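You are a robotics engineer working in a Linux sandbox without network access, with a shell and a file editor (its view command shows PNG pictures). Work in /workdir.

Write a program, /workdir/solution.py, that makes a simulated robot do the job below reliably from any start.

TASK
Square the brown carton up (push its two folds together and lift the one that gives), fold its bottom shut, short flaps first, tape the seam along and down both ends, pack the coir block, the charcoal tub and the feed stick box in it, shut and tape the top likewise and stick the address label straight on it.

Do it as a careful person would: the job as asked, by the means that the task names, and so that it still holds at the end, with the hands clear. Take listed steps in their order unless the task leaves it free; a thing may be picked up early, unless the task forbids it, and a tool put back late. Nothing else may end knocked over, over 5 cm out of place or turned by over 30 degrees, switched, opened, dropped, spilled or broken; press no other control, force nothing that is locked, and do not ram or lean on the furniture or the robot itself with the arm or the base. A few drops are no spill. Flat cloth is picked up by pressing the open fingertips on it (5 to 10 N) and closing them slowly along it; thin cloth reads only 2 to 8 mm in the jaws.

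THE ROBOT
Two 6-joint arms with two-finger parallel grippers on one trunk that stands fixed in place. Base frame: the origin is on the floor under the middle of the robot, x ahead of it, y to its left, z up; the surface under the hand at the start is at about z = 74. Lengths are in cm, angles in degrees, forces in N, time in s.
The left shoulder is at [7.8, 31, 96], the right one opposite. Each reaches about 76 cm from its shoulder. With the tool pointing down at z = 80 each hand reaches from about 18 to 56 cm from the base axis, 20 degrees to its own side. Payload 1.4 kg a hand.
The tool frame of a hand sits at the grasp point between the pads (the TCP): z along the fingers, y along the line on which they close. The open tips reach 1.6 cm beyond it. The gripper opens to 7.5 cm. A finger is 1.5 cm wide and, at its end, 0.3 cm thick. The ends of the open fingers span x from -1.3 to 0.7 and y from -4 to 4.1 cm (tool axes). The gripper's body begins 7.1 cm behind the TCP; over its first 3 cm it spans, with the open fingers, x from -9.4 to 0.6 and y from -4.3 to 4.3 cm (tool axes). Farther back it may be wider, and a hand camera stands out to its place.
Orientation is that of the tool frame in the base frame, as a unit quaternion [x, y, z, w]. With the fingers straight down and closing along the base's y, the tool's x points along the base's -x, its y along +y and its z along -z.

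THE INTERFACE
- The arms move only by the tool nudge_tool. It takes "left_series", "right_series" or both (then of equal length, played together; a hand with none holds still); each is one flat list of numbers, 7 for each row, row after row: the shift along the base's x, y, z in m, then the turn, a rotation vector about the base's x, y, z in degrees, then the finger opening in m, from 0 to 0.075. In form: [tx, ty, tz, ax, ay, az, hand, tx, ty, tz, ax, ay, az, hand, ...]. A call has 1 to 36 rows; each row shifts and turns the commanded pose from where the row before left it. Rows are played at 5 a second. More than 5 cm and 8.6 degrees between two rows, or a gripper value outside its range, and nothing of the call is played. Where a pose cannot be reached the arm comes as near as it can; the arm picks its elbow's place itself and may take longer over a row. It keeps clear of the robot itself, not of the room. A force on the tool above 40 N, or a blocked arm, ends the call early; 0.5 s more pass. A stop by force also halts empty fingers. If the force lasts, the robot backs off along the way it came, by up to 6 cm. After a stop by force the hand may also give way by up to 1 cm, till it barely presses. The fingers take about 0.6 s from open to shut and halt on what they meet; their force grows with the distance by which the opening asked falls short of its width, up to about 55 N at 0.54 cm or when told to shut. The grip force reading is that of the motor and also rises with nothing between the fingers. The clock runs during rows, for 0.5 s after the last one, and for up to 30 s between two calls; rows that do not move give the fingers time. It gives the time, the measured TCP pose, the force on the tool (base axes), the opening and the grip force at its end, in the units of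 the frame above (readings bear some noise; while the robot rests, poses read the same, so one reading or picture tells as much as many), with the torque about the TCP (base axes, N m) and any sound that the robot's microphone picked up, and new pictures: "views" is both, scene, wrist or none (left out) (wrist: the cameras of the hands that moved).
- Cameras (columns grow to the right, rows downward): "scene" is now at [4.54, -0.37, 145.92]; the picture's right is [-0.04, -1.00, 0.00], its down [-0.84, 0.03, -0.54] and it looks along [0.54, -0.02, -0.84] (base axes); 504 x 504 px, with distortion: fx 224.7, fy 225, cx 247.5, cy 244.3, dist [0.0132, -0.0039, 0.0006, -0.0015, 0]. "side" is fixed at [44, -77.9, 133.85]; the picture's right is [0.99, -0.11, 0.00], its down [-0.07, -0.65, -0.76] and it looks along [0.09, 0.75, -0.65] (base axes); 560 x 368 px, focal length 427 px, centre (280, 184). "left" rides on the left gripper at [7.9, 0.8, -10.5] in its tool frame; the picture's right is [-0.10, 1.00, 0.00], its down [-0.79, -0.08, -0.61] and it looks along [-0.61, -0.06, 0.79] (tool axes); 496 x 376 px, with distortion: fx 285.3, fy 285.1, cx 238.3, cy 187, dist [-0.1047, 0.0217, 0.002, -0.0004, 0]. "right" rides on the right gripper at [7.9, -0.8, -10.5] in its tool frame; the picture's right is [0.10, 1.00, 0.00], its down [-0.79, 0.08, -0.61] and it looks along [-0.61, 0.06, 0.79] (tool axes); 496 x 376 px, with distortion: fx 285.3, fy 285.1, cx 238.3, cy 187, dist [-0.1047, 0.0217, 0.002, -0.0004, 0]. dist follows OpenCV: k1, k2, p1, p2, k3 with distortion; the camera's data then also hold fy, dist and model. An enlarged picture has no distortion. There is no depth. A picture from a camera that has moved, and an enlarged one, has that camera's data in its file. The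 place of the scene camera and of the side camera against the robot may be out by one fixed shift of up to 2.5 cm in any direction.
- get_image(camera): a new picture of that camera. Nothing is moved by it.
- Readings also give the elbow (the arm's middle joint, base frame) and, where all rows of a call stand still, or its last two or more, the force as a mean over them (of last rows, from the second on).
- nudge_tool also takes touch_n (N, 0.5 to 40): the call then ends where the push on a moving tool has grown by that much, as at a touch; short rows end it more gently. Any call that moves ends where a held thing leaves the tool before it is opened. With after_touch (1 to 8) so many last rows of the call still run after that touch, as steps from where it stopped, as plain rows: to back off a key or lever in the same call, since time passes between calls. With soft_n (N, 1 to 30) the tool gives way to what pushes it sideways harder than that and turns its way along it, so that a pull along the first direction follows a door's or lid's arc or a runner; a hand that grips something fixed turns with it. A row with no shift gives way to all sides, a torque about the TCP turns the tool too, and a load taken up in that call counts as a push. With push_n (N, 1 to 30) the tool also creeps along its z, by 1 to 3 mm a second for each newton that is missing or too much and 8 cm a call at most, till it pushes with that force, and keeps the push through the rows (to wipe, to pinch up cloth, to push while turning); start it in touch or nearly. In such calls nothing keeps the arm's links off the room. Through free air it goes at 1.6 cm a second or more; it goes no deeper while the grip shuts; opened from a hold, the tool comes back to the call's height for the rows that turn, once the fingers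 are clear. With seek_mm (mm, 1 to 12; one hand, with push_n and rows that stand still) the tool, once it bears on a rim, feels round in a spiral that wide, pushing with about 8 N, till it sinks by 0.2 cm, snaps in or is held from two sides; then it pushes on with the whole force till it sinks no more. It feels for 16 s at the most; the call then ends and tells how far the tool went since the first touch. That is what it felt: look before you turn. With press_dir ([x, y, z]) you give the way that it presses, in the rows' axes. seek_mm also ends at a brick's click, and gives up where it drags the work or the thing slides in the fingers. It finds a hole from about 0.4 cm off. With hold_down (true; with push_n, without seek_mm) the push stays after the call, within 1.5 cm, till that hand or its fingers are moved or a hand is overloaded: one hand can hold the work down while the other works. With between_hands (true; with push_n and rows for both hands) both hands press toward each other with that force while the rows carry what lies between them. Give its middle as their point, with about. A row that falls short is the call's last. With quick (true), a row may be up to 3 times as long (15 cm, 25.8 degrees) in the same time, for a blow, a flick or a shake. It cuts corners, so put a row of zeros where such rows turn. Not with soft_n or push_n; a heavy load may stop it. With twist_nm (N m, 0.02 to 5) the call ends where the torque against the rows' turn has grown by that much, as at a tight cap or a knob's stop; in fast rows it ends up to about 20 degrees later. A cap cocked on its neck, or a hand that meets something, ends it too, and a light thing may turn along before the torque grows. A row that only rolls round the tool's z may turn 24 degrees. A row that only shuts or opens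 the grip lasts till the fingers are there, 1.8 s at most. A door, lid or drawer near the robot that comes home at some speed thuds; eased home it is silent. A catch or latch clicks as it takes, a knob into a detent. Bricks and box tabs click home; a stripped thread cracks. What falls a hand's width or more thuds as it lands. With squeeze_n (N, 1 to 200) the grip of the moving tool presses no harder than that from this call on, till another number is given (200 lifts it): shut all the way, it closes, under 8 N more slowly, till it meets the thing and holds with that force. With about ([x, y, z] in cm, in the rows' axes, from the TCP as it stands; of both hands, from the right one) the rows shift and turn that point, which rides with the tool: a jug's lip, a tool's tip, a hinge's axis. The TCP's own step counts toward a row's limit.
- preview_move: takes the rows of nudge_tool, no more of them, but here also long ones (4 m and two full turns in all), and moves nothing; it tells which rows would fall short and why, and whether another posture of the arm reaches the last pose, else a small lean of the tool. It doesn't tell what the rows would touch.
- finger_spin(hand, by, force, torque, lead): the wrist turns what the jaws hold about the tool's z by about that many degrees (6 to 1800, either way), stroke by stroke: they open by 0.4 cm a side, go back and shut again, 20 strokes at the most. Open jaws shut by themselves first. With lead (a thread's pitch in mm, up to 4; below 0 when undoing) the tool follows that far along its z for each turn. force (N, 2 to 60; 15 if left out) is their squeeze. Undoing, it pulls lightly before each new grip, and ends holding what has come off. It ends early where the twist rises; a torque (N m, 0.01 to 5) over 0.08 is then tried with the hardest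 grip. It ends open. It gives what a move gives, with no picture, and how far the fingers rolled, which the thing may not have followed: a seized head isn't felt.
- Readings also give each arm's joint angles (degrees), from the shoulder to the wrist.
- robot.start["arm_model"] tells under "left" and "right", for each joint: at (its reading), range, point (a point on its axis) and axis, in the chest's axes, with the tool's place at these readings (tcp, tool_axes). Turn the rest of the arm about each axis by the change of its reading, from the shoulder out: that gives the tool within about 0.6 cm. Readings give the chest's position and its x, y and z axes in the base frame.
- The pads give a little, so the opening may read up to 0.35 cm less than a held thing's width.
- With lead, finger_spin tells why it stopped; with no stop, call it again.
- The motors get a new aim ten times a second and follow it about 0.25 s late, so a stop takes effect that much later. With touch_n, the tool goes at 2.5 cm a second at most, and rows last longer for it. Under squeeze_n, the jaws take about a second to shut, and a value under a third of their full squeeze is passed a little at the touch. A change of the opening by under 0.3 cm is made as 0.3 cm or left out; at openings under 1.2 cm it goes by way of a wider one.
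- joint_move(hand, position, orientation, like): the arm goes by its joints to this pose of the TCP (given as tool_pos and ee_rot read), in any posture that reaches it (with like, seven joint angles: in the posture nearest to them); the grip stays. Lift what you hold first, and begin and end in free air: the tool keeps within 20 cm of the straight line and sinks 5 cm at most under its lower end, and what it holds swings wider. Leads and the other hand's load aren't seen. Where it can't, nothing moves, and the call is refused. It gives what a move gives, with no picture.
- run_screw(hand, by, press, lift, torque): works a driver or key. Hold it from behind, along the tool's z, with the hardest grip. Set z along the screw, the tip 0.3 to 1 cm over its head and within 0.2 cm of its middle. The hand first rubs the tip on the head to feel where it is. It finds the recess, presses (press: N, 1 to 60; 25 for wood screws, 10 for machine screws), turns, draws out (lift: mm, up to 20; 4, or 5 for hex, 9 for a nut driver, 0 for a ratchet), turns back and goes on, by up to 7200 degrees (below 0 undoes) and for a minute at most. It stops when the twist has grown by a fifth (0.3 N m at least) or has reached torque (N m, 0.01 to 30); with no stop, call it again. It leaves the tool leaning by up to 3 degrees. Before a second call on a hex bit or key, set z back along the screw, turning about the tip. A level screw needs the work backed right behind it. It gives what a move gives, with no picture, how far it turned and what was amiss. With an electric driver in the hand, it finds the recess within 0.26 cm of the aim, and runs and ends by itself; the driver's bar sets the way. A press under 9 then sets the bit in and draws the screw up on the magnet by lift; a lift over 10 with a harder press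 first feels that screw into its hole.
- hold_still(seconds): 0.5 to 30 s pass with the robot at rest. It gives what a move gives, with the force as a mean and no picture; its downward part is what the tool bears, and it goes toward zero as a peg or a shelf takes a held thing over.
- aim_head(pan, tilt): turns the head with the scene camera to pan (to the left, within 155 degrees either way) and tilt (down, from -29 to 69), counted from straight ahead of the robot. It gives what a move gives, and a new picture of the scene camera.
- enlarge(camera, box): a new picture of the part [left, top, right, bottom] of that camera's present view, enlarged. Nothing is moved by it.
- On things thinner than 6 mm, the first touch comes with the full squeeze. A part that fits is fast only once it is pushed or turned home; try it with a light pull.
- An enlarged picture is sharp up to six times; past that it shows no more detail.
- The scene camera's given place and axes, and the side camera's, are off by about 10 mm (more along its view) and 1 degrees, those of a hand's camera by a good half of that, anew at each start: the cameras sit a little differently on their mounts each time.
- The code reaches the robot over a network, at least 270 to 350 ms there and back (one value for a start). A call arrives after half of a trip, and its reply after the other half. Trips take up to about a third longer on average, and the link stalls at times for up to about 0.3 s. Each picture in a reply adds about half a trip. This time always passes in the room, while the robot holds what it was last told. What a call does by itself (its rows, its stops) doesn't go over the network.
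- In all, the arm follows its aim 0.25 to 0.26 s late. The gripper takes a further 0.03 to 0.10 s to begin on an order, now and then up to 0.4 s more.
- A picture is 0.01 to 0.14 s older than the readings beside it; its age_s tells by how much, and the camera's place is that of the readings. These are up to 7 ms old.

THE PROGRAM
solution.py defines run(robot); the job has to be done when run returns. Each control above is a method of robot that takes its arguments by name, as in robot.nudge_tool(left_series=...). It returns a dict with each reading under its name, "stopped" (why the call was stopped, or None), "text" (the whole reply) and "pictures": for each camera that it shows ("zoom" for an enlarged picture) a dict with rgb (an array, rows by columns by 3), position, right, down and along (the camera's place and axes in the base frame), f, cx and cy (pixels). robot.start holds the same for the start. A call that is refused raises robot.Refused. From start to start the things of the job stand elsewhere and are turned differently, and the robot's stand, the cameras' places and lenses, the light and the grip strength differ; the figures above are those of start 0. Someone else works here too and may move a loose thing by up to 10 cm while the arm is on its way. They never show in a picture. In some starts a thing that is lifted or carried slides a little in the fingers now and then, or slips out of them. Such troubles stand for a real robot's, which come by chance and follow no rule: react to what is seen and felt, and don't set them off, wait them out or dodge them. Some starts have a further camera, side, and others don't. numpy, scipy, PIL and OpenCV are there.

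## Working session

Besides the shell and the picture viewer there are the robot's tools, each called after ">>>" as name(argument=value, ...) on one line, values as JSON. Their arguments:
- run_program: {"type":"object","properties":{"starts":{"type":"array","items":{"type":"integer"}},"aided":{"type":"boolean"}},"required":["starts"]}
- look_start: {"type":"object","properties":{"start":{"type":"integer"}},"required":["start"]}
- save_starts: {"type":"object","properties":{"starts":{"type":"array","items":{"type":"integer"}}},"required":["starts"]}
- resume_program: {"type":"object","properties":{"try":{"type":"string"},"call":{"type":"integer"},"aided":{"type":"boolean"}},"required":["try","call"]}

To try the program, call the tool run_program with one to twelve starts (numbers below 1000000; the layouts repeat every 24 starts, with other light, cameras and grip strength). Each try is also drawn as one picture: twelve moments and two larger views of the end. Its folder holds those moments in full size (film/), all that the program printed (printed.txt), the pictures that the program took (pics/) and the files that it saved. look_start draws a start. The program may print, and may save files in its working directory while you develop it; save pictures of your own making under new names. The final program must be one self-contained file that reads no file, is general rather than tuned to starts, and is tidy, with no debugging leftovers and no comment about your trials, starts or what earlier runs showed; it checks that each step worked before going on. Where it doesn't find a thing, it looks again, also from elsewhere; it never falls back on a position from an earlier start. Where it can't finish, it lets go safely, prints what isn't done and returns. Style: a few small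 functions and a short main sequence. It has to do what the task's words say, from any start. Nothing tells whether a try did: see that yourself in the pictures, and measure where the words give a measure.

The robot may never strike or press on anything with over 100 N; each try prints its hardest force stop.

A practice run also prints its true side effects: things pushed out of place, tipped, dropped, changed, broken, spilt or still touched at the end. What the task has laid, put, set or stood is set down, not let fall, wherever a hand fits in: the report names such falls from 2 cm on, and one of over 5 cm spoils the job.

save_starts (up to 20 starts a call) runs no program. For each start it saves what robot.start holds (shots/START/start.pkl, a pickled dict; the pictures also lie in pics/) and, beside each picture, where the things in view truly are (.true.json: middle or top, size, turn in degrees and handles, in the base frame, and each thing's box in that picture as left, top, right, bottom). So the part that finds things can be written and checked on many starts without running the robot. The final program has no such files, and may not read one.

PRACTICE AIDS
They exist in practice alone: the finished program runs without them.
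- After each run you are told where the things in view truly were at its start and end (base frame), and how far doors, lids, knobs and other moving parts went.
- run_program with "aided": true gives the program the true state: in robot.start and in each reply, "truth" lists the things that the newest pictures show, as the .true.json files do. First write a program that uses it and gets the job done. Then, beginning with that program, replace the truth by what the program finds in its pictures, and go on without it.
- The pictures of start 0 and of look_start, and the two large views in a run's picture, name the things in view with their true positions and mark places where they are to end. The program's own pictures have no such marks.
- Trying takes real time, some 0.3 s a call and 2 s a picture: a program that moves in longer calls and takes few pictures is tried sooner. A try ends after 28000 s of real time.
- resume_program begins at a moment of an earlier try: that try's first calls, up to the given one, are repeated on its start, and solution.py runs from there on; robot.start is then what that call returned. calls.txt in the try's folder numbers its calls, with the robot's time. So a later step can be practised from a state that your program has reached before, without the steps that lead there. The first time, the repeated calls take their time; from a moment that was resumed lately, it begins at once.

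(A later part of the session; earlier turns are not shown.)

```bash
cd /workdir; cat src/j_flaps.py src/k_tape.py
```

```text
# ---------------------------------------------------------------- folding the flaps

def crease(job, flap):
    """Pinches one flap and bends it inwards as far as the hand can follow."""
    rig, space, carton = job.rig, job.space, job.carton
    long, start = flap[0] in LONG, carton.flaps[flap]
    angles = (82, 78, 74, 70) if long else (55, 50, 45, 40)
    alongs, skews = ((9.5, 8, 5, 0), range(-90, 91, 10)) if long else ((4, 2, 0, -2), range(-40, 41, 10))
    at = lambda angle: carton.changed(flaps={flap: angle})
    grip = lambda o, angle: flap_grip(at(angle), flap, 6, o[2] * np.sign(o[3]), *o[3:])
    others = job.around(carton, without=[flap])

    def rooms(o):
        for angle in np.linspace(o[1], start, 8):
            yield space.room(o[0], grip(o, angle), others, 0.3, touch=(grip(o, angle).pos, 2.5))
        yield Boxes([carton.panels()[flap]]).gaps(carried(grip(o, start), PALM)).min()
        for angle, back in product((start, 0.52 * o[1]), (4.5, 2)):
            yield space.room(o[0], drawn_back(grip(o, angle), back), others, 3) + 0.5
    choice = space.best(product(SIDE, angles, alongs, skews, (1, -1)), rooms, "fold a flap",
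                        lambda o: (angles[0] - o[1]) / 20 + abs(o[3]) / 150, enough=1.5)
    hand, most = choice[:2]
    job.park(other_hand(hand))
    space.travel(hand, drawn_back(grip(choice, start), 4.5), width=3)
    rig.move({hand: grip(choice, start)}, speed=1.5)
    rig.set_grip(hand, SHUT)
    rig.move({hand: [grip(choice, angle) for angle in np.linspace(start, most, 9)[1:]]}, speed=1.2, rest=2)
    rig.move({hand: [grip(choice, angle) for angle in np.linspace(most, 0.52 * most, 4)[1:]]}, speed=1.2)
    rig.set_grip(hand, 2)
    rig.move({hand: drawn_back(grip(choice, 0.52 * most), 4.5)}, speed=1.5)
    job.expect(at(0.5 * most))
    see_carton(job)


def push_flaps(job, walls, end):
    """Both hands push two facing flaps in at once, so that the carton stays where it is."""
    rig, space, carton = job.rig, job.space, job.carton
    if walls == LONG:
        walls = sorted(LONG, key=lambda wall: -carton.wall(wall).axes[0, 2])
    depth, aside, most = (6, 0, 116) if walls == SHORT else (5.3, 1.3, 97)
    flaps = {hand: (wall, end) for hand, wall in zip(SIDE, walls)}
    at = lambda angle: carton.changed(flaps={flap: angle for flap in flaps.values()})
    start, turns = min(carton.flaps[flap] for flap in flaps.values()), {}

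    def tip(hand, angle, axes, gap=0):
        point = carton.flap(*flaps[hand], angle) @ vec(depth, 0, CARD + 0.25 + gap)
        return placed(point + carton.pose.axes[:, 1] * SIDE[hand] * aside, axes, TIP)
    for hand in SIDE:
        fence = Pose(carton.middle(), carton.pose.axes) @ Pose(-Y * SIDE[hand] * 10), vec(30, 10, 15)
        keys = [(angle, job.around(at(angle), more=[fence])) for angle in np.linspace(most - 8, start, 5)]
        rooms = lambda axes: (space.room(hand, tip(hand, angle, axes), boxes, SHUT,
                                         touch=(tip(hand, angle, axes) @ TIP, 4)) for angle, boxes in keys)
        turns[hand] = space.best(tool_turns(72, 12), rooms, "push a flap in", lambda axes: 1 + axes[2, 2], 1.5)
    for hand in SIDE:
        space.travel(hand, tip(hand, start, turns[hand], 2), width=SHUT)
    for angles, speed in ((np.linspace(start, most, 14), 0.8), (np.linspace(most, 35, 6), 1.5)):
        rig.move({hand: [tip(hand, angle, turns[hand]) for angle in angles] for hand in SIDE}, speed=speed, rest=2)
        show(rig,'push'); see_carton(job)
    job.expect(at(0.55 * most))
    see_carton(job)


def overbend(job, flap, most=153):
    """Squeezes a short flap down against its own wall, so that it springs back to about level."""
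    rig, space, carton = job.rig, job.space, job.carton
    up, out = carton.pose.axes[:, 0] * flap[1], carton.wall(flap[0]).axes[:, 2]
    across, depth, span = cross(up, out), 3.3, 5.3

    def way(o):
        """Down with the outer fingertip well clear of the wall, then in until it is beside it."""
        _, tilt, lean, side, along = o
        axes = rot(across, lean) @ rot(out, tilt) @ tool_axes(-up, across * side)
        inner = TIP - Y * np.sign(axes[:, 1] @ out) * span / cos(lean) / 2
        passed = span * sin(lean) / cos(lean) - 1
        return [placed(carton.flap(*flap).pos + across * along - out * inward + up * height, axes, inner)
                for inward, height in (*zip(repeat(3.5), np.linspace(4.5, passed, 4)), (4.1, -1.6), (4.7, -depth))]
    others = job.around(carton, without=[flap, flap[0]])
    choice = space.best(product(SIDE, range(-40, 41, 8), range(0, 26, 5), (1, -1), (-4, -2, 0, 2, 4)),
                        lambda o: (space.room(o[0], pose, others, span) for pose in way(o)[::-1]),
                        "overbend a short flap", lambda o: abs(o[1]) / 80 + o[2] / 30 + abs(o[4]) / 10, enough=1.5)
    hand, lean, poses = choice[0], choice[2], way(choice)
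    job.park(other_hand(hand))
    space.travel(hand, poses[0], width=span / cos(lean))
    rig.move({hand: poses}, speed=0.8, rest=1, touch_n=18)
    rig.set_grip(hand, ((depth * sin(180 - most) + CARD) / cos(180 - most) + CARD) / cos(lean))
    probe(job,hand)
    rig.set_grip(hand, span / cos(lean))
    rig.move({hand: poses[::-1]}, speed=1.5)
    job.expect(carton.changed(flaps={flap: 90}))
    see_carton(job)


# ---------------------------------------------------------------- the tape gun

ROLL, ROLLER, GUN_WEIGHT, GUN_MIDDLE = vec(3.75, 0.95, 2.9), vec(14.2, -5.1, 3), 4.5, vec(2.5, 0, 2.7)
GUN_BALLS = np.array([(*(ROLL + 2.9 * heading(a)), 2.9) for a in range(0, 360, 45)]
                     + [(x, -1.7, 3, 1.6) for x in (-14, -11.5, -9, -6.5, -4)]
                     + [(14.2, -5.1, z, 1.25) for z in (1.2, 3, 4.6)] + [(12.5, -3, z, 0.8) for z in (0.8, 3, 5)])
GUN_BOXES = ([(Pose(ROLL, rot(Z, a)), vec(5, 2.1, 2.9)) for a in (0, 45, 90, 135)]
             + [(Pose((-8.75, -1.7, 3)), vec(6.55, 1.1, 1.6)), (Pose((13.5, -4.3, 2.9)), vec(2, 2, 2.9))])


def gun_grip(tilt, along, side):
    """The tool pose on the gun's handle; side is 1 with the hand's camera towards the roll, else -1."""
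    return Pose((along, -1.7, 2.6), tool_axes(vec(sin(tilt), 0, -cos(tilt)), X * side))


TAPING_GRIP = gun_grip(10, -4.8, 1)


def expect_gun(job, pose):
    job.gun = pose
    job.space.things["gun"] = [(pose @ box, half) for box, half in GUN_BOXES]


def grip_rooms(job, gun, grip):
    """The margins of the open right hand on the lying gun and above it."""
    boxes = job.space.boxes(["gun"], [(gun @ box, half) for box, half in GUN_BOXES[:4]])
    yield job.space.room("right", gun @ grip, boxes, 5) + 1
    yield job.space.room("right", gun @ grip + Z * 8, boxes, 5)
    yield job.space.boxes(["gun", "table"]).gaps(carried(gun, GUN_BALLS)).min() - 2


def take_gun(job, grip):
    rig, space = job.rig, job.space
    space.travel("right", job.gun @ grip + Z * 8, width=5)
    rig.move({"right": job.gun @ grip}, speed=1.5, rest=1)
    rig.set_grip("right", SHUT)
    job.gun_grip = grip
    del space.things["gun"]
    space.loads["right"] = carried(grip.inverse(), GUN_BALLS)
    rig.move({"right": rig.aim("right") + Z * 4}, speed=1.5)


def leave_gun(job, place):
    rig, space = job.rig, job.space
    space.travel("right", place @ job.gun_grip + Z * 4, speed=3)
    rig.move({"right": place @ job.gun_grip + Z * 0.2}, speed=0.7, rest=2)
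    rig.set_grip("right", 5)
    rig.move({"right": place @ job.gun_grip + Z * 8}, speed=2)
    space.loads["right"] = np.zeros((0, 4))
    expect_gun(job, place)
    see_gun(job)


def move_gun(job, places):
    """Carries the gun to the first of these places that can be reached."""
    grips = [gun_grip(tilt, along, -1) for along in (-5, -6.5) for tilt in range(10, 51, 10)]
    options = list(product(range(len(places)), range(len(grips))))
    place, grip = job.space.best(options, lambda o: chain(grip_rooms(job, job.gun, grips[o[1]]),
                                                          grip_rooms(job, places[o[0]], grips[o[1]])),
                                 "move the tape gun", lambda o: o[0] / 50 + o[1] / 20, enough=1.5)
    take_gun(job, grips[grip])
    leave_gun(job, places[place])


def lay_gun_ready(job):
    """Turns the gun on the table so that the hand can take it the way round that taping needs."""
    roll = job.gun @ ROLL
    places = [placed(vec(x, y, roll[2]), rot(Z, yaw), ROLL) for yaw in (50, 60, 70)
              for x in np.arange(job.edge + 15, roll[0] + 1, 3) for y in roll[1] + vec(-3, 0, 3, 6)]
    places = [place for place in places if min(grip_rooms(job, place, TAPING_GRIP)) > 1.5]
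    move_gun(job, sorted(places, key=lambda place: norm(place @ ROLL - (48, -52, 77)) + bearing(place.axes[:, 0]) / 5))


# ---------------------------------------------------------------- taping

def seam_frame(carton, end):
    """The middle of the shut end's outer face, with y along the seam to the left and z up."""
    middle = carton.middle() + carton.pose.axes[:, 0] * end * (HEIGHT / 2 + CARD)
    return level(*middle[:2], carton.stance()[2], middle[2])


def gun_pose(job, seam, along, height, lean):
    """The tool pose that puts the roller there, the handle leaning ahead of it."""
    down, ahead = seam.axes @ vec(0, -sin(lean), -cos(lean)), seam.axes @ vec(0, cos(lean), -sin(lean))
    return placed(seam @ vec(0, along, height), np.column_stack([down, -ahead, cross(ahead, down)]), ROLLER) @ job.gun_grip


def roll_along(job, seam, points, speed=0.8):
    """Leads the roller through points: along, height, lean, and its push along and upwards."""
    held = job.gun_grip.inverse()
    poses = [job.press("right", job.press("right", gun_pose(job, seam, *point[:3]), Z * GUN_WEIGHT, held @ GUN_MIDDLE),
                       seam.axes @ vec(0, *point[3:]), held @ ROLLER) for point in points]
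    return job.rig.move({"right": poses}, speed=speed, rest=2)


def roller_place(job, seam):
    return seam.inverse() @ (job.rig.pose("right") @ (job.gun_grip.inverse() @ ROLLER))


def tape_first_end(job, seam):
    """Rolls the tape up the first wall till the roller is felt to slip over the edge; gives the seam as felt."""
    roll_along(job, seam, [(-14, -5.5, -25, 0, 0), (-12.5, -5.5, -25, 5, 0), (-12.5, -2.5, -25, 5, 0)])
    wall = roller_place(job, seam)[1]
    gs(job,'wall')
    for height in np.arange(-1.8, 4, 0.7):
        roll_along(job, seam, [(-12.5, height, -25, 4, 0)])
        gs(job,'up %.1f'%height)
        if roller_place(job, seam)[1] > wall + 1.2:
            seam += Z * (height - 0.5)
            roll_along(job, seam, [(-9, 1.2, -15, 1, -8), (-6, 1.2, 0, 1, -10), (0, 1.2, 0, 1, -10)])
            return seam
    raise Failed("the tape gun did not get over the first edge")


def tape_last_end(job, seam):
    """Rolls on till the roller is felt to drop off the edge, then down the last wall."""
    roll_along(job, seam, [(4, 1.2, 20, 1, -10), (8.5, 1.2, 45, 1, -6)])
    top = roller_place(job, seam)[2]
    gs(job,'top')
    for along in np.arange(9.2, 16, 0.7):
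        roll_along(job, seam, [(along, 1.2, 45, 1, -6)])
        gs(job,'on %.1f'%along)
        if roller_place(job, seam)[2] < top - 0.8:
            along += 0.8
            roll_along(job, seam, [(along, -1.5, 45, -1, 0), (along, -2, 45, -4.5, 0), (along, -5.3, 45, -4.5, 0)])
            gs(job,'down')
            return along
    raise Failed("the tape gun did not get over the last edge")


def cut_tape(job, seam, along):
    """Tilts the gun till its blade meets the wall, and takes it away."""
    for lean in (35, 25, 15):
        roll_along(job, seam, [(along, -5.3, lean, -4.5, 0)])
        gs(job,'cut')
        if "snap" in job.rig.state["text"]:
            break
    roll_along(job, seam, [(along + 3, -5.3, lean, 0, 0), (along + 4, 3, lean, 0, 0)], 1.5)
    gs(job,'off')


def hold_flaps(job, seam, end):
    """The open left hand presses both long flaps shut ahead of the gun."""
    space, shut = job.space, job.around(job.carton.changed(flaps={(wall, end): 90 for wall in LONG}))
    gun = space.balls("right", gun_pose(job, seam, 0, 1.2, 0))

    def pose(o, height):
        return touching(seam @ vec(0, 8.5, height), seam.axes @ tool_axes(-Z * cos(o[0]) - Y * sin(o[0]), Y * o[1]), Z, OPEN)

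    def rooms(o):
        yield space.room("left", pose(o, 0), shut, OPEN, gun, (pose(o, 0) @ TIP, 6))
        yield space.room("left", pose(o, 6.5), space.boxes(), OPEN)
    choice = space.best(product(range(10, 70, 5), (1, -1)), rooms, "hold the flaps", lambda o: abs(o[0] - 35) / 30)
    space.travel("left", pose(choice, 6.5), width=OPEN)
    job.rig.move({"left": [job.press("left", pose(choice, height), -Z * 22 * max(0, 1 - height / 4.5))
                           for height in range(5, -1, -1)]}, speed=0.6, rest=3)
    job.expect(job.carton.changed(flaps={(wall, end): 90 for wall in LONG}))
    return pose(choice, 0)


def hold_carton(job, seam):
    """The left fingertips press on the far flap, clear of the gun's way over the last edge."""
    space, boxes = job.space, job.space.boxes()
    gun = np.vstack([space.balls("right", gun_pose(job, seam, *point))
                     for point in ((0, 1.2, 0), (4, 1.2, 20), (8.5, 1.2, 45), (12.5, 0, 45), (12.5, -5.5, 45))])
    turns = [axes for axes in tool_turns(72, 12) if axes[:, 2] @ seam.axes[:, 0] < 0.1]
    pose = lambda o: touching(seam @ vec(5.6, o[1], 0), o[0], Z)
    choice = space.best(product(turns, (2, 7)), lambda o: [space.room("left", pose(o), boxes, SHUT, gun, (pose(o) @ TIP, 6))],
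                        "hold the carton", lambda o: 2 + 2 * o[0][2, 2], enough=1.5)
    space.travel("left", pose(choice) + Z * 2.5, width=SHUT)
    job.rig.move({"left": [pose(choice), job.press("left", pose(choice), -Z * 22)]}, speed=0.6, rest=2)
    return pose(choice)


def lift_off(job, pose):
    job.rig.move({"left": [pose, pose + Z * 3]}, speed=1)


def tape_seam(job, end):
    job.park("left")
    take_gun(job, TAPING_GRIP)
    job.seam = seam = seam_frame(job.carton, end)
    job.space.travel("right", gun_pose(job, seam, -16, -5, -22))
    held = hold_flaps(job, seam, end)
    see_carton(job)
    job.seam = seam = seam_frame(job.carton, end)
    job.seam = seam = tape_first_end(job, seam)
    lift_off(job, held)
    held = hold_carton(job, seam)
    gs(job,'hold2'); see_carton(job)
    cut_tape(job, seam, tape_last_end(job, seam))
    lift_off(job, held)
    job.park("left")
    leave_gun(job, job.gun)
```

```bash
cd /workdir; cat src/l_pack.py src/m_label.py src/dev1.py src/harness.py; cat m; cat tmp/lay.py tmp/ld.py
```

```text
# ---------------------------------------------------------------- packing

COIR, FEED, TUB = "coir block", "feed stick box", "charcoal tub"
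SIZES = {COIR: vec(10, 5.2, 3.6), FEED: vec(8.5, 4.8, 3), TUB: vec(5.2, 5.2, 5.6)}
# The hand only just fits into the carton, and the short flaps need room to be overbent.
# Per thing: the grasp's offset and tilt; where along the carton it goes in and ends; its place across.
PACKING = {COIR: (2.5, 15, 0, 0, 0.6), FEED: (-2.8, 20, 5.5, 6.6, -1.7), TUB: (0, 11, 2.6, 0.9, -1.6)}
FLOOR, RIM = 0.75, 17.8


def good_grip(name, along, tilt, lean=0):
    """The tool pose on one of the goods, its camera towards the thing's x and raised by the tilt."""
    return Pose((along, 0, SIZES[name][2] - 0.3), rot(X, lean) @ tool_axes(vec(sin(tilt), 0, -cos(tilt)), X))


def good_balls(name):
    radius = SIZES[name].min() / 2
    return np.array([(*(SIZES[name] / 2 - radius) * (x, y, z) + Z * SIZES[name][2] / 2, radius + 0.3)
                     for x in (-1, 0, 1) for y in (-1, 1) for z in (-1, 1)])


def like_poses(name, pose):
    return [pose @ Pose(axes=rot(Z, yaw)) for yaw in range(0, 360, 15 if name == TUB else 180)]


def expect_good(job, name, pose):
    job.goods[name] = pose
    job.space.things[name] = [(pose + Z * SIZES[name][2] / 2, SIZES[name] / 2)]


def opening(name):
    return SIZES[name][1] + 2


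def grasp_rooms(job, hand, name, pose):
    boxes = job.space.boxes([name])
    yield job.space.room(hand, pose, boxes, opening(name), touch=(pose.pos - Z * 2, 3.2))
    yield job.space.room(hand, pose + Z * 6, boxes, opening(name))


def take_good(job, hand, name, pose, grip):
    rig, space = job.rig, job.space
    job.park(other_hand(hand))
    space.travel(hand, pose @ grip + Z * 6, width=opening(name))
    rig.move({hand: pose @ grip}, speed=1.2, rest=1)
    rig.set_grip(hand, SHUT, squeeze_n=16)
    show(rig,'took',hand)
    del space.things[name]
    space.loads[hand] = carried(grip.inverse(), good_balls(name))
    rig.move({hand: pose @ grip + Z * 6}, speed=1.5)


def let_go(job, hand, width):
    job.rig.set_grip(hand, width, squeeze_n=200)
    job.space.loads[hand] = np.zeros((0, 4))


def bring_near(job, name):
    """Sets one of the goods down where the right hand can take it as packing needs."""
    space, grip, boxes = job.space, good_grip(name, *PACKING[name][:2]), job.space.boxes([name, "table"])
    free = [level(x, y, yaw) for x in np.arange(job.edge + 7, 52, 3.5) for y in np.arange(-12, 14, 3.5)
            for yaw in range(0, 360, 30)]
    free = [place for place in free if boxes.gaps(carried(place, good_balls(name))).min() > 3.5
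            and all(room > 1.8 for room in grasp_rooms(job, "right", name, place @ grip))]
    grasps = [(hand, pose, good_grip(name, 0, tilt, lean), abs(tilt + 10) / 60 + abs(lean) / 25)
              for hand, pose, tilt, lean in product(SIDE, like_poses(name, job.goods[name]), range(-55, 11, 8), (-14, 0, 14))]
    grasps = [(*o[:3], o[3] - min(1.5, *grasp_rooms(job, o[0], name, o[1] @ o[2]))) for o in grasps
              if all(room > 0.3 for room in grasp_rooms(job, o[0], name, o[1] @ o[2]))]
    places = [end for place in free[::1 + len(free) // 30] for end in like_poses(name, place)[::2 if name == TUB else 1]]
    (hand, pose, grip, _), place = space.best(
        product(sorted(grasps, key=lambda o: o[3])[:40], places), lambda o: grasp_rooms(job, o[0][0], name, o[1] @ o[0][2]),
        "bring the %s near" % name, lambda o: o[0][3] + norm(o[1].pos - o[0][1].pos) / 60, 1.5)
    take_good(job, hand, name, pose, grip)
    space.travel(hand, place @ grip + Z * 6, speed=3)
    job.rig.move({hand: place @ grip + Z * (0.1 + 2 * abs(grip.axes[2, 1]))}, speed=0.8, rest=1)
    let_go(job, hand, opening(name))
    job.rig.move({hand: place @ grip + Z * 6}, speed=1.5)
    expect_good(job, name, place)
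    job.park(hand)
    see_good(job, name)


def lean_inside(across, more=0):
    """Leans the hand so that its wrist motor keeps clear of the far flap."""
    return rot(Y, -3.5 * (across + 2.7) - more)


def way_in(carton, name, side, slant):
    """The thing's poses from above the flaps down to its place; side is the end that the hand's camera faces."""
    _, _, entry, end, across = PACKING[name]
    floor, (_, width, height) = level(*carton.stance()[:3]), SIZES[name]
    stops = [(entry, 0, RIM + 2, slant), (entry, 0, RIM - height, slant / 2), (entry, 0, RIM - height - 5, 0),
             (entry, across, FLOOR + 4.5, 0), (entry, across, FLOOR + 0.9, 0), (end, across, FLOOR + 0.6, 0),
             (end, across, FLOOR, 0)]
    return [floor @ placed(vec(a, s * side, z + height + abs(lean_inside(a, more)[0, 2]) * width / 2),
                           lean_inside(a, more) @ rot(Z, 90 * side), Z * height) for s, a, z, more in stops]


def push_aside(job, side):
    """The shut fingers, still inside the carton, push the coir block against the far wall."""
    floor = level(*job.carton.stance()[:3])
    axes = rot(Z, 90 * side) @ good_grip(COIR, 0, 7).axes
    at = lambda across, height: floor @ Pose((across, 1.2 * side, FLOOR + height), lean_inside(across) @ axes)
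    job.rig.move({"right": at(0, 6.5)}, speed=1.5)
    job.rig.set_grip("right", SHUT)
    job.rig.move({"right": [at(-3.6, 6.5), at(-3.6, 3), at(1.8, 3), at(0.3, 3.5), at(0, 6.5)]}, speed=1, touch_n=15)


def pack(job, name, side):
    rig, space, grip = job.rig, job.space, good_grip(name, *PACKING[name][:2])
    choose = lambda: space.best(like_poses(name, job.goods[name]), lambda pose: grasp_rooms(job, "right", name, pose @ grip),
                                "take the " + name, least=1.0)
    try:
        pose = choose()
    except Failed:
        bring_near(job, name)
        pose = choose()
    take_good(job, "right", name, pose, grip)
    see_carton(job)
    width, boxes = SIZES[name][1] + 0.9, space.boxes()
    slant = space.best(range(0, 41, 6), lambda slant: (space.room("right", pose @ grip, boxes, width)
                                                       for pose in way_in(job.carton, name, side, slant)[:2]),
                       "pack the " + name, lambda slant: slant / 40, 1.2, -0.2)
    way = [pose @ grip for pose in way_in(job.carton, name, side, slant)]
    print('rooms',np.array([space.room("right", pose, boxes, width) for pose in way]))
    space.travel("right", way[0], speed=3, rest=1)
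    rig.move({"right": way[1:]}, speed=1, rest=1, touch_n=15)
    show(rig,'in','right'); see_good(job,name)
    let_go(job, "right", width)
    rig.move({"right": way[-1] + Z * 2.5}, speed=1.5)
    if name == COIR:
        push_aside(job, side)
    rig.move({"right": way[2::-1]}, speed=1.5)
    job.park("right"); see_carton(job); see_good(job,name)


# ---------------------------------------------------------------- the address label

LABEL_HALF = vec(5.7, 3.8, 0)
FEEDER = Pose((2.6, 0, -3.75)), vec(5.9, 6, 3.75)


def expect_label(job, pose):
    """The label's frame has x along it, away from the end that sticks out of the feeder."""
    job.label = pose
    job.space.things["feeder"] = [(pose @ FEEDER[0], FEEDER[1])]


def label_grip(pitch, side, depth=1.5):
    """The tool pose that pinches the label's near end by its faces."""
    return placed(X * (depth - LABEL_HALF[0]), tool_axes(vec(cos(pitch), 0, -sin(pitch)), Y * side), Z * TIP[2])


def lay_label(job, side):
    """Lets the label's drooping end down on the top first, then the rest; gives the pose that holds it there."""
    rig, seam = job.rig, seam_frame(job.carton, TOP)
    axes = seam.axes @ rot(Z, -90) @ label_grip(20, side).axes
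    way = [placed(seam @ vec(0, along, height), axes, Z * TIP[2])
           for along, height in ((5.7, 8), (5.7, 5.3), (6.5, 4), (7.2, 2.5), (7.5, 0.9))]
    job.space.travel("left", way[0], speed=3, rest=2)
    lz(job, seam.pos + Z * 2, 13)
    rig.move({"left": way[1:3]}, speed=0.6, rest=1)
    lz(job, seam.pos + Z * 2, 13)
    rig.move({"left": way[3:]}, speed=0.6, rest=1)
    lz(job, seam.pos + Z * 2, 13)
    return way[-1]


def rub_label(job, held):
    """The right fingertips hold the label down while the left ones slip out from under it, then rub it on."""
    rig, space, seam = job.rig, job.space, seam_frame(job.carton, TOP)
    at = lambda axes, across, along, height=0: touching(seam @ vec(across, along, height), axes, Z)
    boxes, left = space.boxes(), space.other("right")

    def rooms(axes):
        for across, along, other in ((0, 1, left), (-2.6, -1, None), (2.6, -1, None), (-2.6, 9, None), (2.6, 9, None)):
            pose = at(axes, across, along)
            yield space.room("right", pose, boxes, SHUT, other, (pose @ TIP, 6))
    axes = space.best(tool_turns(36, 12), rooms, "rub the label on", lambda axes: 4 + 4 * axes[2, 2])
    pressed = lambda across, along: job.press("right", at(axes, across, along), -Z * 9)
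    space.travel("right", at(axes, 0, 1, 3), width=SHUT)
    rig.move({"right": [at(axes, 0, 1), pressed(0, 1)]}, speed=0.6, rest=2)
    show(rig, 'press'); lz(job, seam.pos + Z * 2, 13)
    rig.set_grip("left", 1.2)
    rig.move({"left": [held + seam.axes @ vec(0, 5, 1.2), held + seam.axes @ vec(0, 9, 4)]}, speed=0.6)
    show(rig, 'out'); lz(job, seam.pos + Z * 2, 13)
    job.park("left")
    way = [pressed(0, 9), at(axes, 0, 9, 1.5)]
    for across in (-2.6, 0, 2.6):
        way += [at(axes, across, -1, 1.5), pressed(across, -1), pressed(across, 9), at(axes, across, 9, 1.5)]
    rig.move({"right": way + [way[-1] + Z * 3]}, speed=0.8)
    job.park("right")
    lz(job, seam.pos + Z * 2, 13)
np.set_printoptions(precision=2, suppress=True, linewidth=160)
def T(rig, cam='scene'):
    r=rig.robot.get_image(camera=cam); return {t['name']:t for t in r.get('truth') or []}
def angles(T):
    s=[]
    for n,t in T.items():
        if 'now' in t:
            w=n.split()[2:]; s.append('%s%s=%.0f'%('K' if w[0]=='back' else w[0][0].upper(),w[1][0],t['now']))
    return ' '.join(sorted(s,key=lambda a:a[1]+a[0]))
def flat_truth(T):
    b=T['brown carton back wall']; yaw=bearing(-np.array(b['axis'])); c=np.array(b['centre'])+15*heading(yaw+90); return level(c[0],c[1],yaw)
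def show(rig,tag,*hands):
    for h in hands or SIDE:
        p=rig.pose(h); a=rig.aim(h)
        print(tag,h[0],'t%.0f'%rig.state['t'],'pos',p.pos,'lag',p.pos-a.pos,rotvec(p.axes@a.axes.T).round(1),'F',rig.force(h),'w',rig.width(h),(rig.state['stopped'] or '')[:60])
def extra(rig):
    e=[l for l in rig.state['text'].split('\n') if not l.startswith(('stop','t:','left_','right_','chest','head')) and 'joints allow' not in l]
    if e: print('    ',' | '.join(e)[:300])
def save(name,view,*sets):
    im=view.rgb.copy()
    for pts,col in zip(sets,((255,0,0),(0,255,0),(0,0,255))):
        for p in view.pixels(np.reshape(pts,(-1,3))): cv2.circle(im,tuple(int(round(a)) for a in p),1,col,-1)
    cv2.imwrite(name+'.png',im[...,::-1])
def travel(rig,h,goal,**kw):
    return rig.move({h:rig.joint_way(h,rig.aim(h),goal)},speed=4,**kw)
def cal(job):
    rig=job.rig; carton=flat_truth({t['name']:t for t in rig.robot.start['truth']})
    S=Survey(rig,carton)
    rig.move({h:PARK[h] for h in SIDE},speed=4)
    S.add(rig.zoom(carton@(FLAT_CORNERS*1.25)),45)
    for h in ('right','left'):
        views=[]
        for k,pose in enumerate(survey_poses(rig,h,S.carton@FLAT_MIDDLE,7)):
            travel(rig,h,pose,rest=2); v=rig.look(h); views.append(v)
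            if k in(0,3,6): find_mount(rig.arms[h],views); rig.locate(v)
            if not S.add(v,66 if k<2 else 36): print('skip',h,k)
        travel(rig,h,PARK[h])
    job.flat=S.carton; job.T=T(rig)
def sidezoom(rig,centre,half):
    r=rig.robot; v=View(r.start['pictures']['side']); p=v.pixels(centre); k=half*v.focal[0]/norm(centre-v.camera.pos); kx=k*560/368
    r=r.enlarge(camera='side',box=[float(max(0,p[0]-kx)),float(max(0,p[1]-k)),float(min(560,p[0]+kx)),float(min(368,p[1]+k))])
    return {t['name']:t for t in r.get('truth') or []}
def box(c,h): return np.array([np.array(c)+vec(a,b,0)*h for a in(-1,1) for b in(-1,1)])
def ortho(view,origin,ex,ey,x0,x1,y0,y1,k=30,grid=True):
    "picture of the plane origin+x*ex+y*ey with a cm grid"
    xs=np.arange(x0,x1,1/k); ys=np.arange(y1,y0,-1/k); P=origin+xs[None,:,None]*ex+ys[:,None,None]*ey
    px=view.pixels(P).astype(np.float32); im=cv2.remap(view.rgb,px[...,0],px[...,1],cv2.INTER_CUBIC).copy()
    if grid:
        for x in range(int(np.ceil(x0)),int(x1)+1):
            for y in range(int(np.ceil(y0)),int(y1)+1): cv2.circle(im,(int((x-x0)*k),int((y1-y)*k)),2 if x%5==0 and y%5==0 else 1,(255,0,0) if x and y else (0,255,0),-1)
    return im
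def keep(name,obj):
    import pickle; pickle.dump(obj,open(name+'.pkl','wb'))
def tip(frame,p,axes,at=TIP): return placed(frame@vec(*p),frame.axes@axes,at)
def tipof(rig,h,frame,at=TIP): return frame.inverse()@(rig.pose(h)@at)
def st(rig,tag,frame,*hands):
    for h in hands or SIDE:
        print(tag,h[0],'tip',tipof(rig,h,frame),'cmd',frame.inverse()@(rig.aim(h)@TIP),'F',(rig.force(h)@frame.axes).round(0),(rig.state['stopped'] or '')[:40])
def zs(rig,c,h=20,tag=''):
    px=View(rig.robot.start['pictures']['scene']); v=rig.zoom(box(c,h)); t={t['name']:t for t in rig.robot.log[-1][3].get('truth') or []}
    print('  ',tag,angles(t),*['%s y%s t%s'%(x['centre'],x['yaw'],x['tilt']) for n,x in t.items() if n=='brown carton']); return t
_move=Rig.move
def _dbg(s,ways,**k):
    ok=_move(s,ways,**k)
    if not ok and not k.get('touch_n'): print('  !! call',s.robot.n,[l[:230] for l in s.state['text'].split('\n') if 'reach' in l or l.startswith('stop')],[s.state[h+'_joint angles'] for h in ways])
    return ok
Rig.move=_dbg
def allT(rig,cams=('scene','side')):
    t={}
    for c in cams:
        if c in rig.robot.start['pictures']: t.update(T(rig,c))
    return t
def fit_carton(t,prior):
    c=prior.changed(); obs={}
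    for n,x in t.items():
        if n.startswith('brown carton') and 'now' in x:
            w=n.split()[2:]
            if w[1]=='wall':
                c.angle=180-x['now'] if w[0]=='back' else x['now']; obs[w[0]]=x['centre']
            else:
                k=(w[0],BOTTOM if w[1]=='bottom' else TOP); c.flaps[k]=x['now']; obs[k]=x['centre']
    if 'brown carton' in t: obs['front']=t['brown carton']['centre']
    if len(obs)<3: print('few parts',list(obs)); return c
    P=c.changed(pose=Pose()).panels(); a=np.array([P[k][0].pos for k in obs]); b=np.array(list(obs.values()))
    R=Rotation.align_vectors(b-b.mean(0),a-a.mean(0))[0].as_matrix(); c.pose=Pose(b.mean(0)-R@a.mean(0),R); c.err=abs(c.pose@a-b).max(); return c
def cshow(c,tag=''):
    print('  ',tag,'carton',c.stance().round(1),'roll %.0f z %.1f'%(np.degrees(c.pose.axes[2,1]),c.corners()[:,2].min()-TABLE),'ang %.1f'%c.angle,' '.join('%s%s=%.0f'%(k[0][0],'bt'[k[1]>0],a) for k,a in sorted(c.flaps.items(),key=lambda i:i[0][::-1]) if abs(a)>1.5))
def see(job,tag='',h=22,side=False):
    "true carton state, from a scene zoom's truth"
    if DRY: return {}
    rig=job.rig; c=job.carton.pose@vec(0,0,7); rig.zoom(box(c,h)); t={t['name']:t for t in rig.robot.log[-1][3].get('truth') or []}
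    if side: t.update(sidezoom(rig,c,h*.8))
    job.carton=fit_carton(t,job.carton); job.expect(job.carton); cshow(job.carton,tag); return t
def tbox(x,grow=0): return (level(*x['centre'][:2],x['yaw'],x['centre'][2]),np.array(x['size'])/2+grow)
def setup(job):
    rig=job.rig; job.space=S=Space(rig); job.carton=Carton(job.flat); t=job.T=allT(rig)
    for n in('coir block','charcoal tub','feed stick box','green tape gun'): S.things[n]=[tbox(t[n])]
    l=t['address label']; S.things['feeder']=[(level(*l['centre'][:2],l['yaw']+90,77.75)@Pose((1.5,0,0)),vec(7.5,6,3.8))]
    S.things['carton']=job.carton.boxes(); see(job,'start')
DRY=False
def why(S,h,pose,boxes,width,other=None):
    q,m=S.rig.arms[h].joints(pose); b=S.balls(h,pose,width,q); g=boxes.gaps(b)
    return 'q%s m%.0f box%.1f@%d stand%.1f'%(q.round(0),m,g.min(),g.argmin(),S.stand.gaps(b[:-2]).min())+('' if other is None else ' other%.1f'%ball_gap(b,other))
_best=Space.best
def _best2(options,rooms,what,*a,**k):
    options=list(options)
    try:
        t0=time.time(); o=_best(options,rooms,what,*a,**k)
        print('   >',what,[(x[:,2].round(1),x[:,0].round(1)) if getattr(x,'shape',0)==(3,3) else x for x in (o if isinstance(o,tuple) else [o])],'room %.1f'%min(rooms(o)),'%.0fs'%(time.time()-t0)); return o
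    except Failed:
        R=sorted([(-min(r),i,r) for i,o in enumerate(options) for r in [list(rooms(o))]])
        for _,i,r in R[:3]: print('  no',what,options[i],np.array(r))
        raise
Space.best=staticmethod(_best2)

def see_carton(job): see(job,side=True)
def see_gun(job):
    if DRY: return
    rig=job.rig; c=job.gun.pos; rig.zoom(box(c,20)); t={t['name']:t for t in rig.robot.log[-1][3].get('truth') or []}
    if 'green tape gun' not in t: t=sidezoom(rig,c,18)
    if 'green tape gun' in t: x=t['green tape gun']; print('  gun want',job.gun.pos,round(bearing(job.gun.axes[:,0])),'is',x['centre'],x['yaw'],x.get('tilt')); expect_gun(job,level(*x['centre'][:2],x['yaw']))
def see_good(job,name):
    if DRY: return
    rig=job.rig; rig.zoom(np.vstack([box(job.goods[name].pos,10),box(job.carton.middle(),16)])); t={t['name']:t for t in rig.robot.log[-1][3].get('truth') or []}
    if name not in t: t=T(rig,'right')
    if name in t:
        x=t[name]; F=level(*job.carton.stance()[:3]); print('  ',name,x['centre'],x['yaw'],x.get('tilt'),'in carton',F.inverse()@x['centre'])
        if name in job.space.things: expect_good(job,name,level(*x['centre'][:2],x['yaw']))
Pose.__repr__=lambda p:'P(%.1f,%.1f,%.1f;%.0f)'%(*p.pos,bearing(p.axes[:,0]))

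VIEWS=[]; TAG=['']
_v=Rig._view
def _v2(s,camera,reply,name):
    v=_v(s,camera,reply,name); v.truth={t['name']:t for t in reply.get('truth') or []}; v.tag=TAG[0]; v.call=getattr(s.robot,'n',0); VIEWS.append(v); return v
Rig._view=_v2

import pickle as _pk, traceback as _tb, sys as _sys, types as _ty, time
class _Count:
    def __init__(s,robot,n,start): s._r=robot; s.n=n; s.start=start; s.Refused=robot.Refused; s.log=[]
    def __getattr__(s,name):
        def call(**kw):
            s.n+=1; r=getattr(s._r,name)(**kw); s.log.append((s.n,name,kw,r)); return r
        return call
def _reg():
    m=_ty.ModuleType('sol'); _sys.modules['sol']=m
    for k,v in list(globals().items()):
        if isinstance(v,type) and v.__module__ in(__name__,'builtins','sol') and k[0].isupper() and k!='Rotation':
            try: v.__module__='sol'; setattr(m,k,v)
            except TypeError: pass
def run(robot):
    _reg()
    if _RESUME:
        n,start,job=_pk.load(open(_RESUME,'rb')); r=_Count(robot,n,start); job.rig.robot=r; job.rig.state=robot.start if 'left_tool_pos' in robot.start else job.rig.state
    else:
        r=_Count(robot,0,robot.start); job=Job(r)
    try:
        for step in PLAN:
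            step(job); job.rig.robot=None
            _pk.dump((r.n,r.start,job),open('ck_%s.pkl'%step.__name__,'wb')); job.rig.robot=r
            print('-- %s done, call %d, t %.0f'%(step.__name__,r.n,job.rig.state['t']))
    except Exception:
        print(_tb.format_exc()[-900:])
    _pk.dump(VIEWS,open('views.pkl','wb'))
    if _LOG: _pk.dump(r.log,open('log.pkl','wb'))
    if _AWAY: robot.aim_head(pan=120,tilt=0)
#!/usr/bin/env python3
"""m step1,step2,.. [RUN CKPT] [+log] [+stay] : builds solution.py = src/[a-y]_*.py + dev1 + tmp/e.py + harness"""
import sys,glob,os,pickle,pickletools
os.chdir('/workdir'); fl=[x for x in sys.argv[1:] if x[0]=='+']; a=[x for x in sys.argv[1:] if x[0]!='+']
src=''.join(open(f).read() for f in sorted(glob.glob('src/[a-y]_*.py'))+['src/dev1.py','tmp/e.py'])
res=None
if len(a)>1:
    runs=[r for r in sorted(glob.glob('/workdir/runs/*'+('' if a[1]=='last' else a[1]+'*'))) if os.path.exists(r+'/ck_%s.pkl'%a[2])]
    res=runs[-1]+'/ck_%s.pkl'%a[2]
    n=next(arg for op,arg,_ in pickletools.genops(open(res,'rb')) if op.name.startswith('BININT'))
    print('resume',os.path.basename(runs[-1]),'call',n)
open('solution.py','w').write(src+'\nPLAN=[%s]\n_RESUME=%r\n_LOG=%r\n_AWAY=%r\n'%(a[0],res,'+log' in fl,'+away' in fl)+open('src/harness.py').read())
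compile(open('solution.py').read(),'solution.py','exec')
if '+nodry' not in fl: os.system('python3 tmp/dry.py 0'+(' +v' if '+v' in fl else ''))
exec(open('/workdir/tmp/ld.py').read())
import json
def truth(s):
    t={}
    for f in glob.glob(f'/workdir/shots/{s}/pics/*.true.json'):
        d=json.load(open(f)); d=d if isinstance(d,list) else d.get('things',d)
        for x in d: t[x['name']]=x
    return t
def start(s): return pickle.load(open(f'/workdir/shots/{s}/start.pkl','rb'))
def views(run): return pickle.load(open(glob.glob('/workdir/runs/%s/views.pkl'%run)[0],'rb'))
def dset(s): return views('07[01]_start%d'%s)
def tagged(V,tag): return [v for v in V if v.tag==tag]
def mont(ims,cols,scale=1,out='/workdir/tmp/a.png'):
    ims=[cv2.resize(i if i.ndim==3 else cv2.cvtColor(i,cv2.COLOR_GRAY2RGB),None,fx=scale,fy=scale,interpolation=cv2.INTER_AREA) for i in ims]
    h=max(i.shape[0] for i in ims); w=max(i.shape[1] for i in ims); o=np.zeros((h*-(-len(ims)//cols),w*cols,3),np.uint8)
    for k,i in enumerate(ims): o[k//cols*h:k//cols*h+i.shape[0],k%cols*w:k%cols*w+i.shape[1]]=i
    cv2.imwrite(out,o[...,::-1])
import glob,sys,types,pickle
__name__='sol'
exec(''.join(open(f).read() for f in sorted(glob.glob('/workdir/src/[a-y]_*.py'))+['/workdir/src/dev1.py']))
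m=types.ModuleType('sol'); m.__dict__.update(globals()); sys.modules['sol']=m
def ck(run,name): return pickle.load(open(glob.glob('/workdir/runs/%s*/ck_%s.pkl'%(run,name))[0],'rb'))[2]
```

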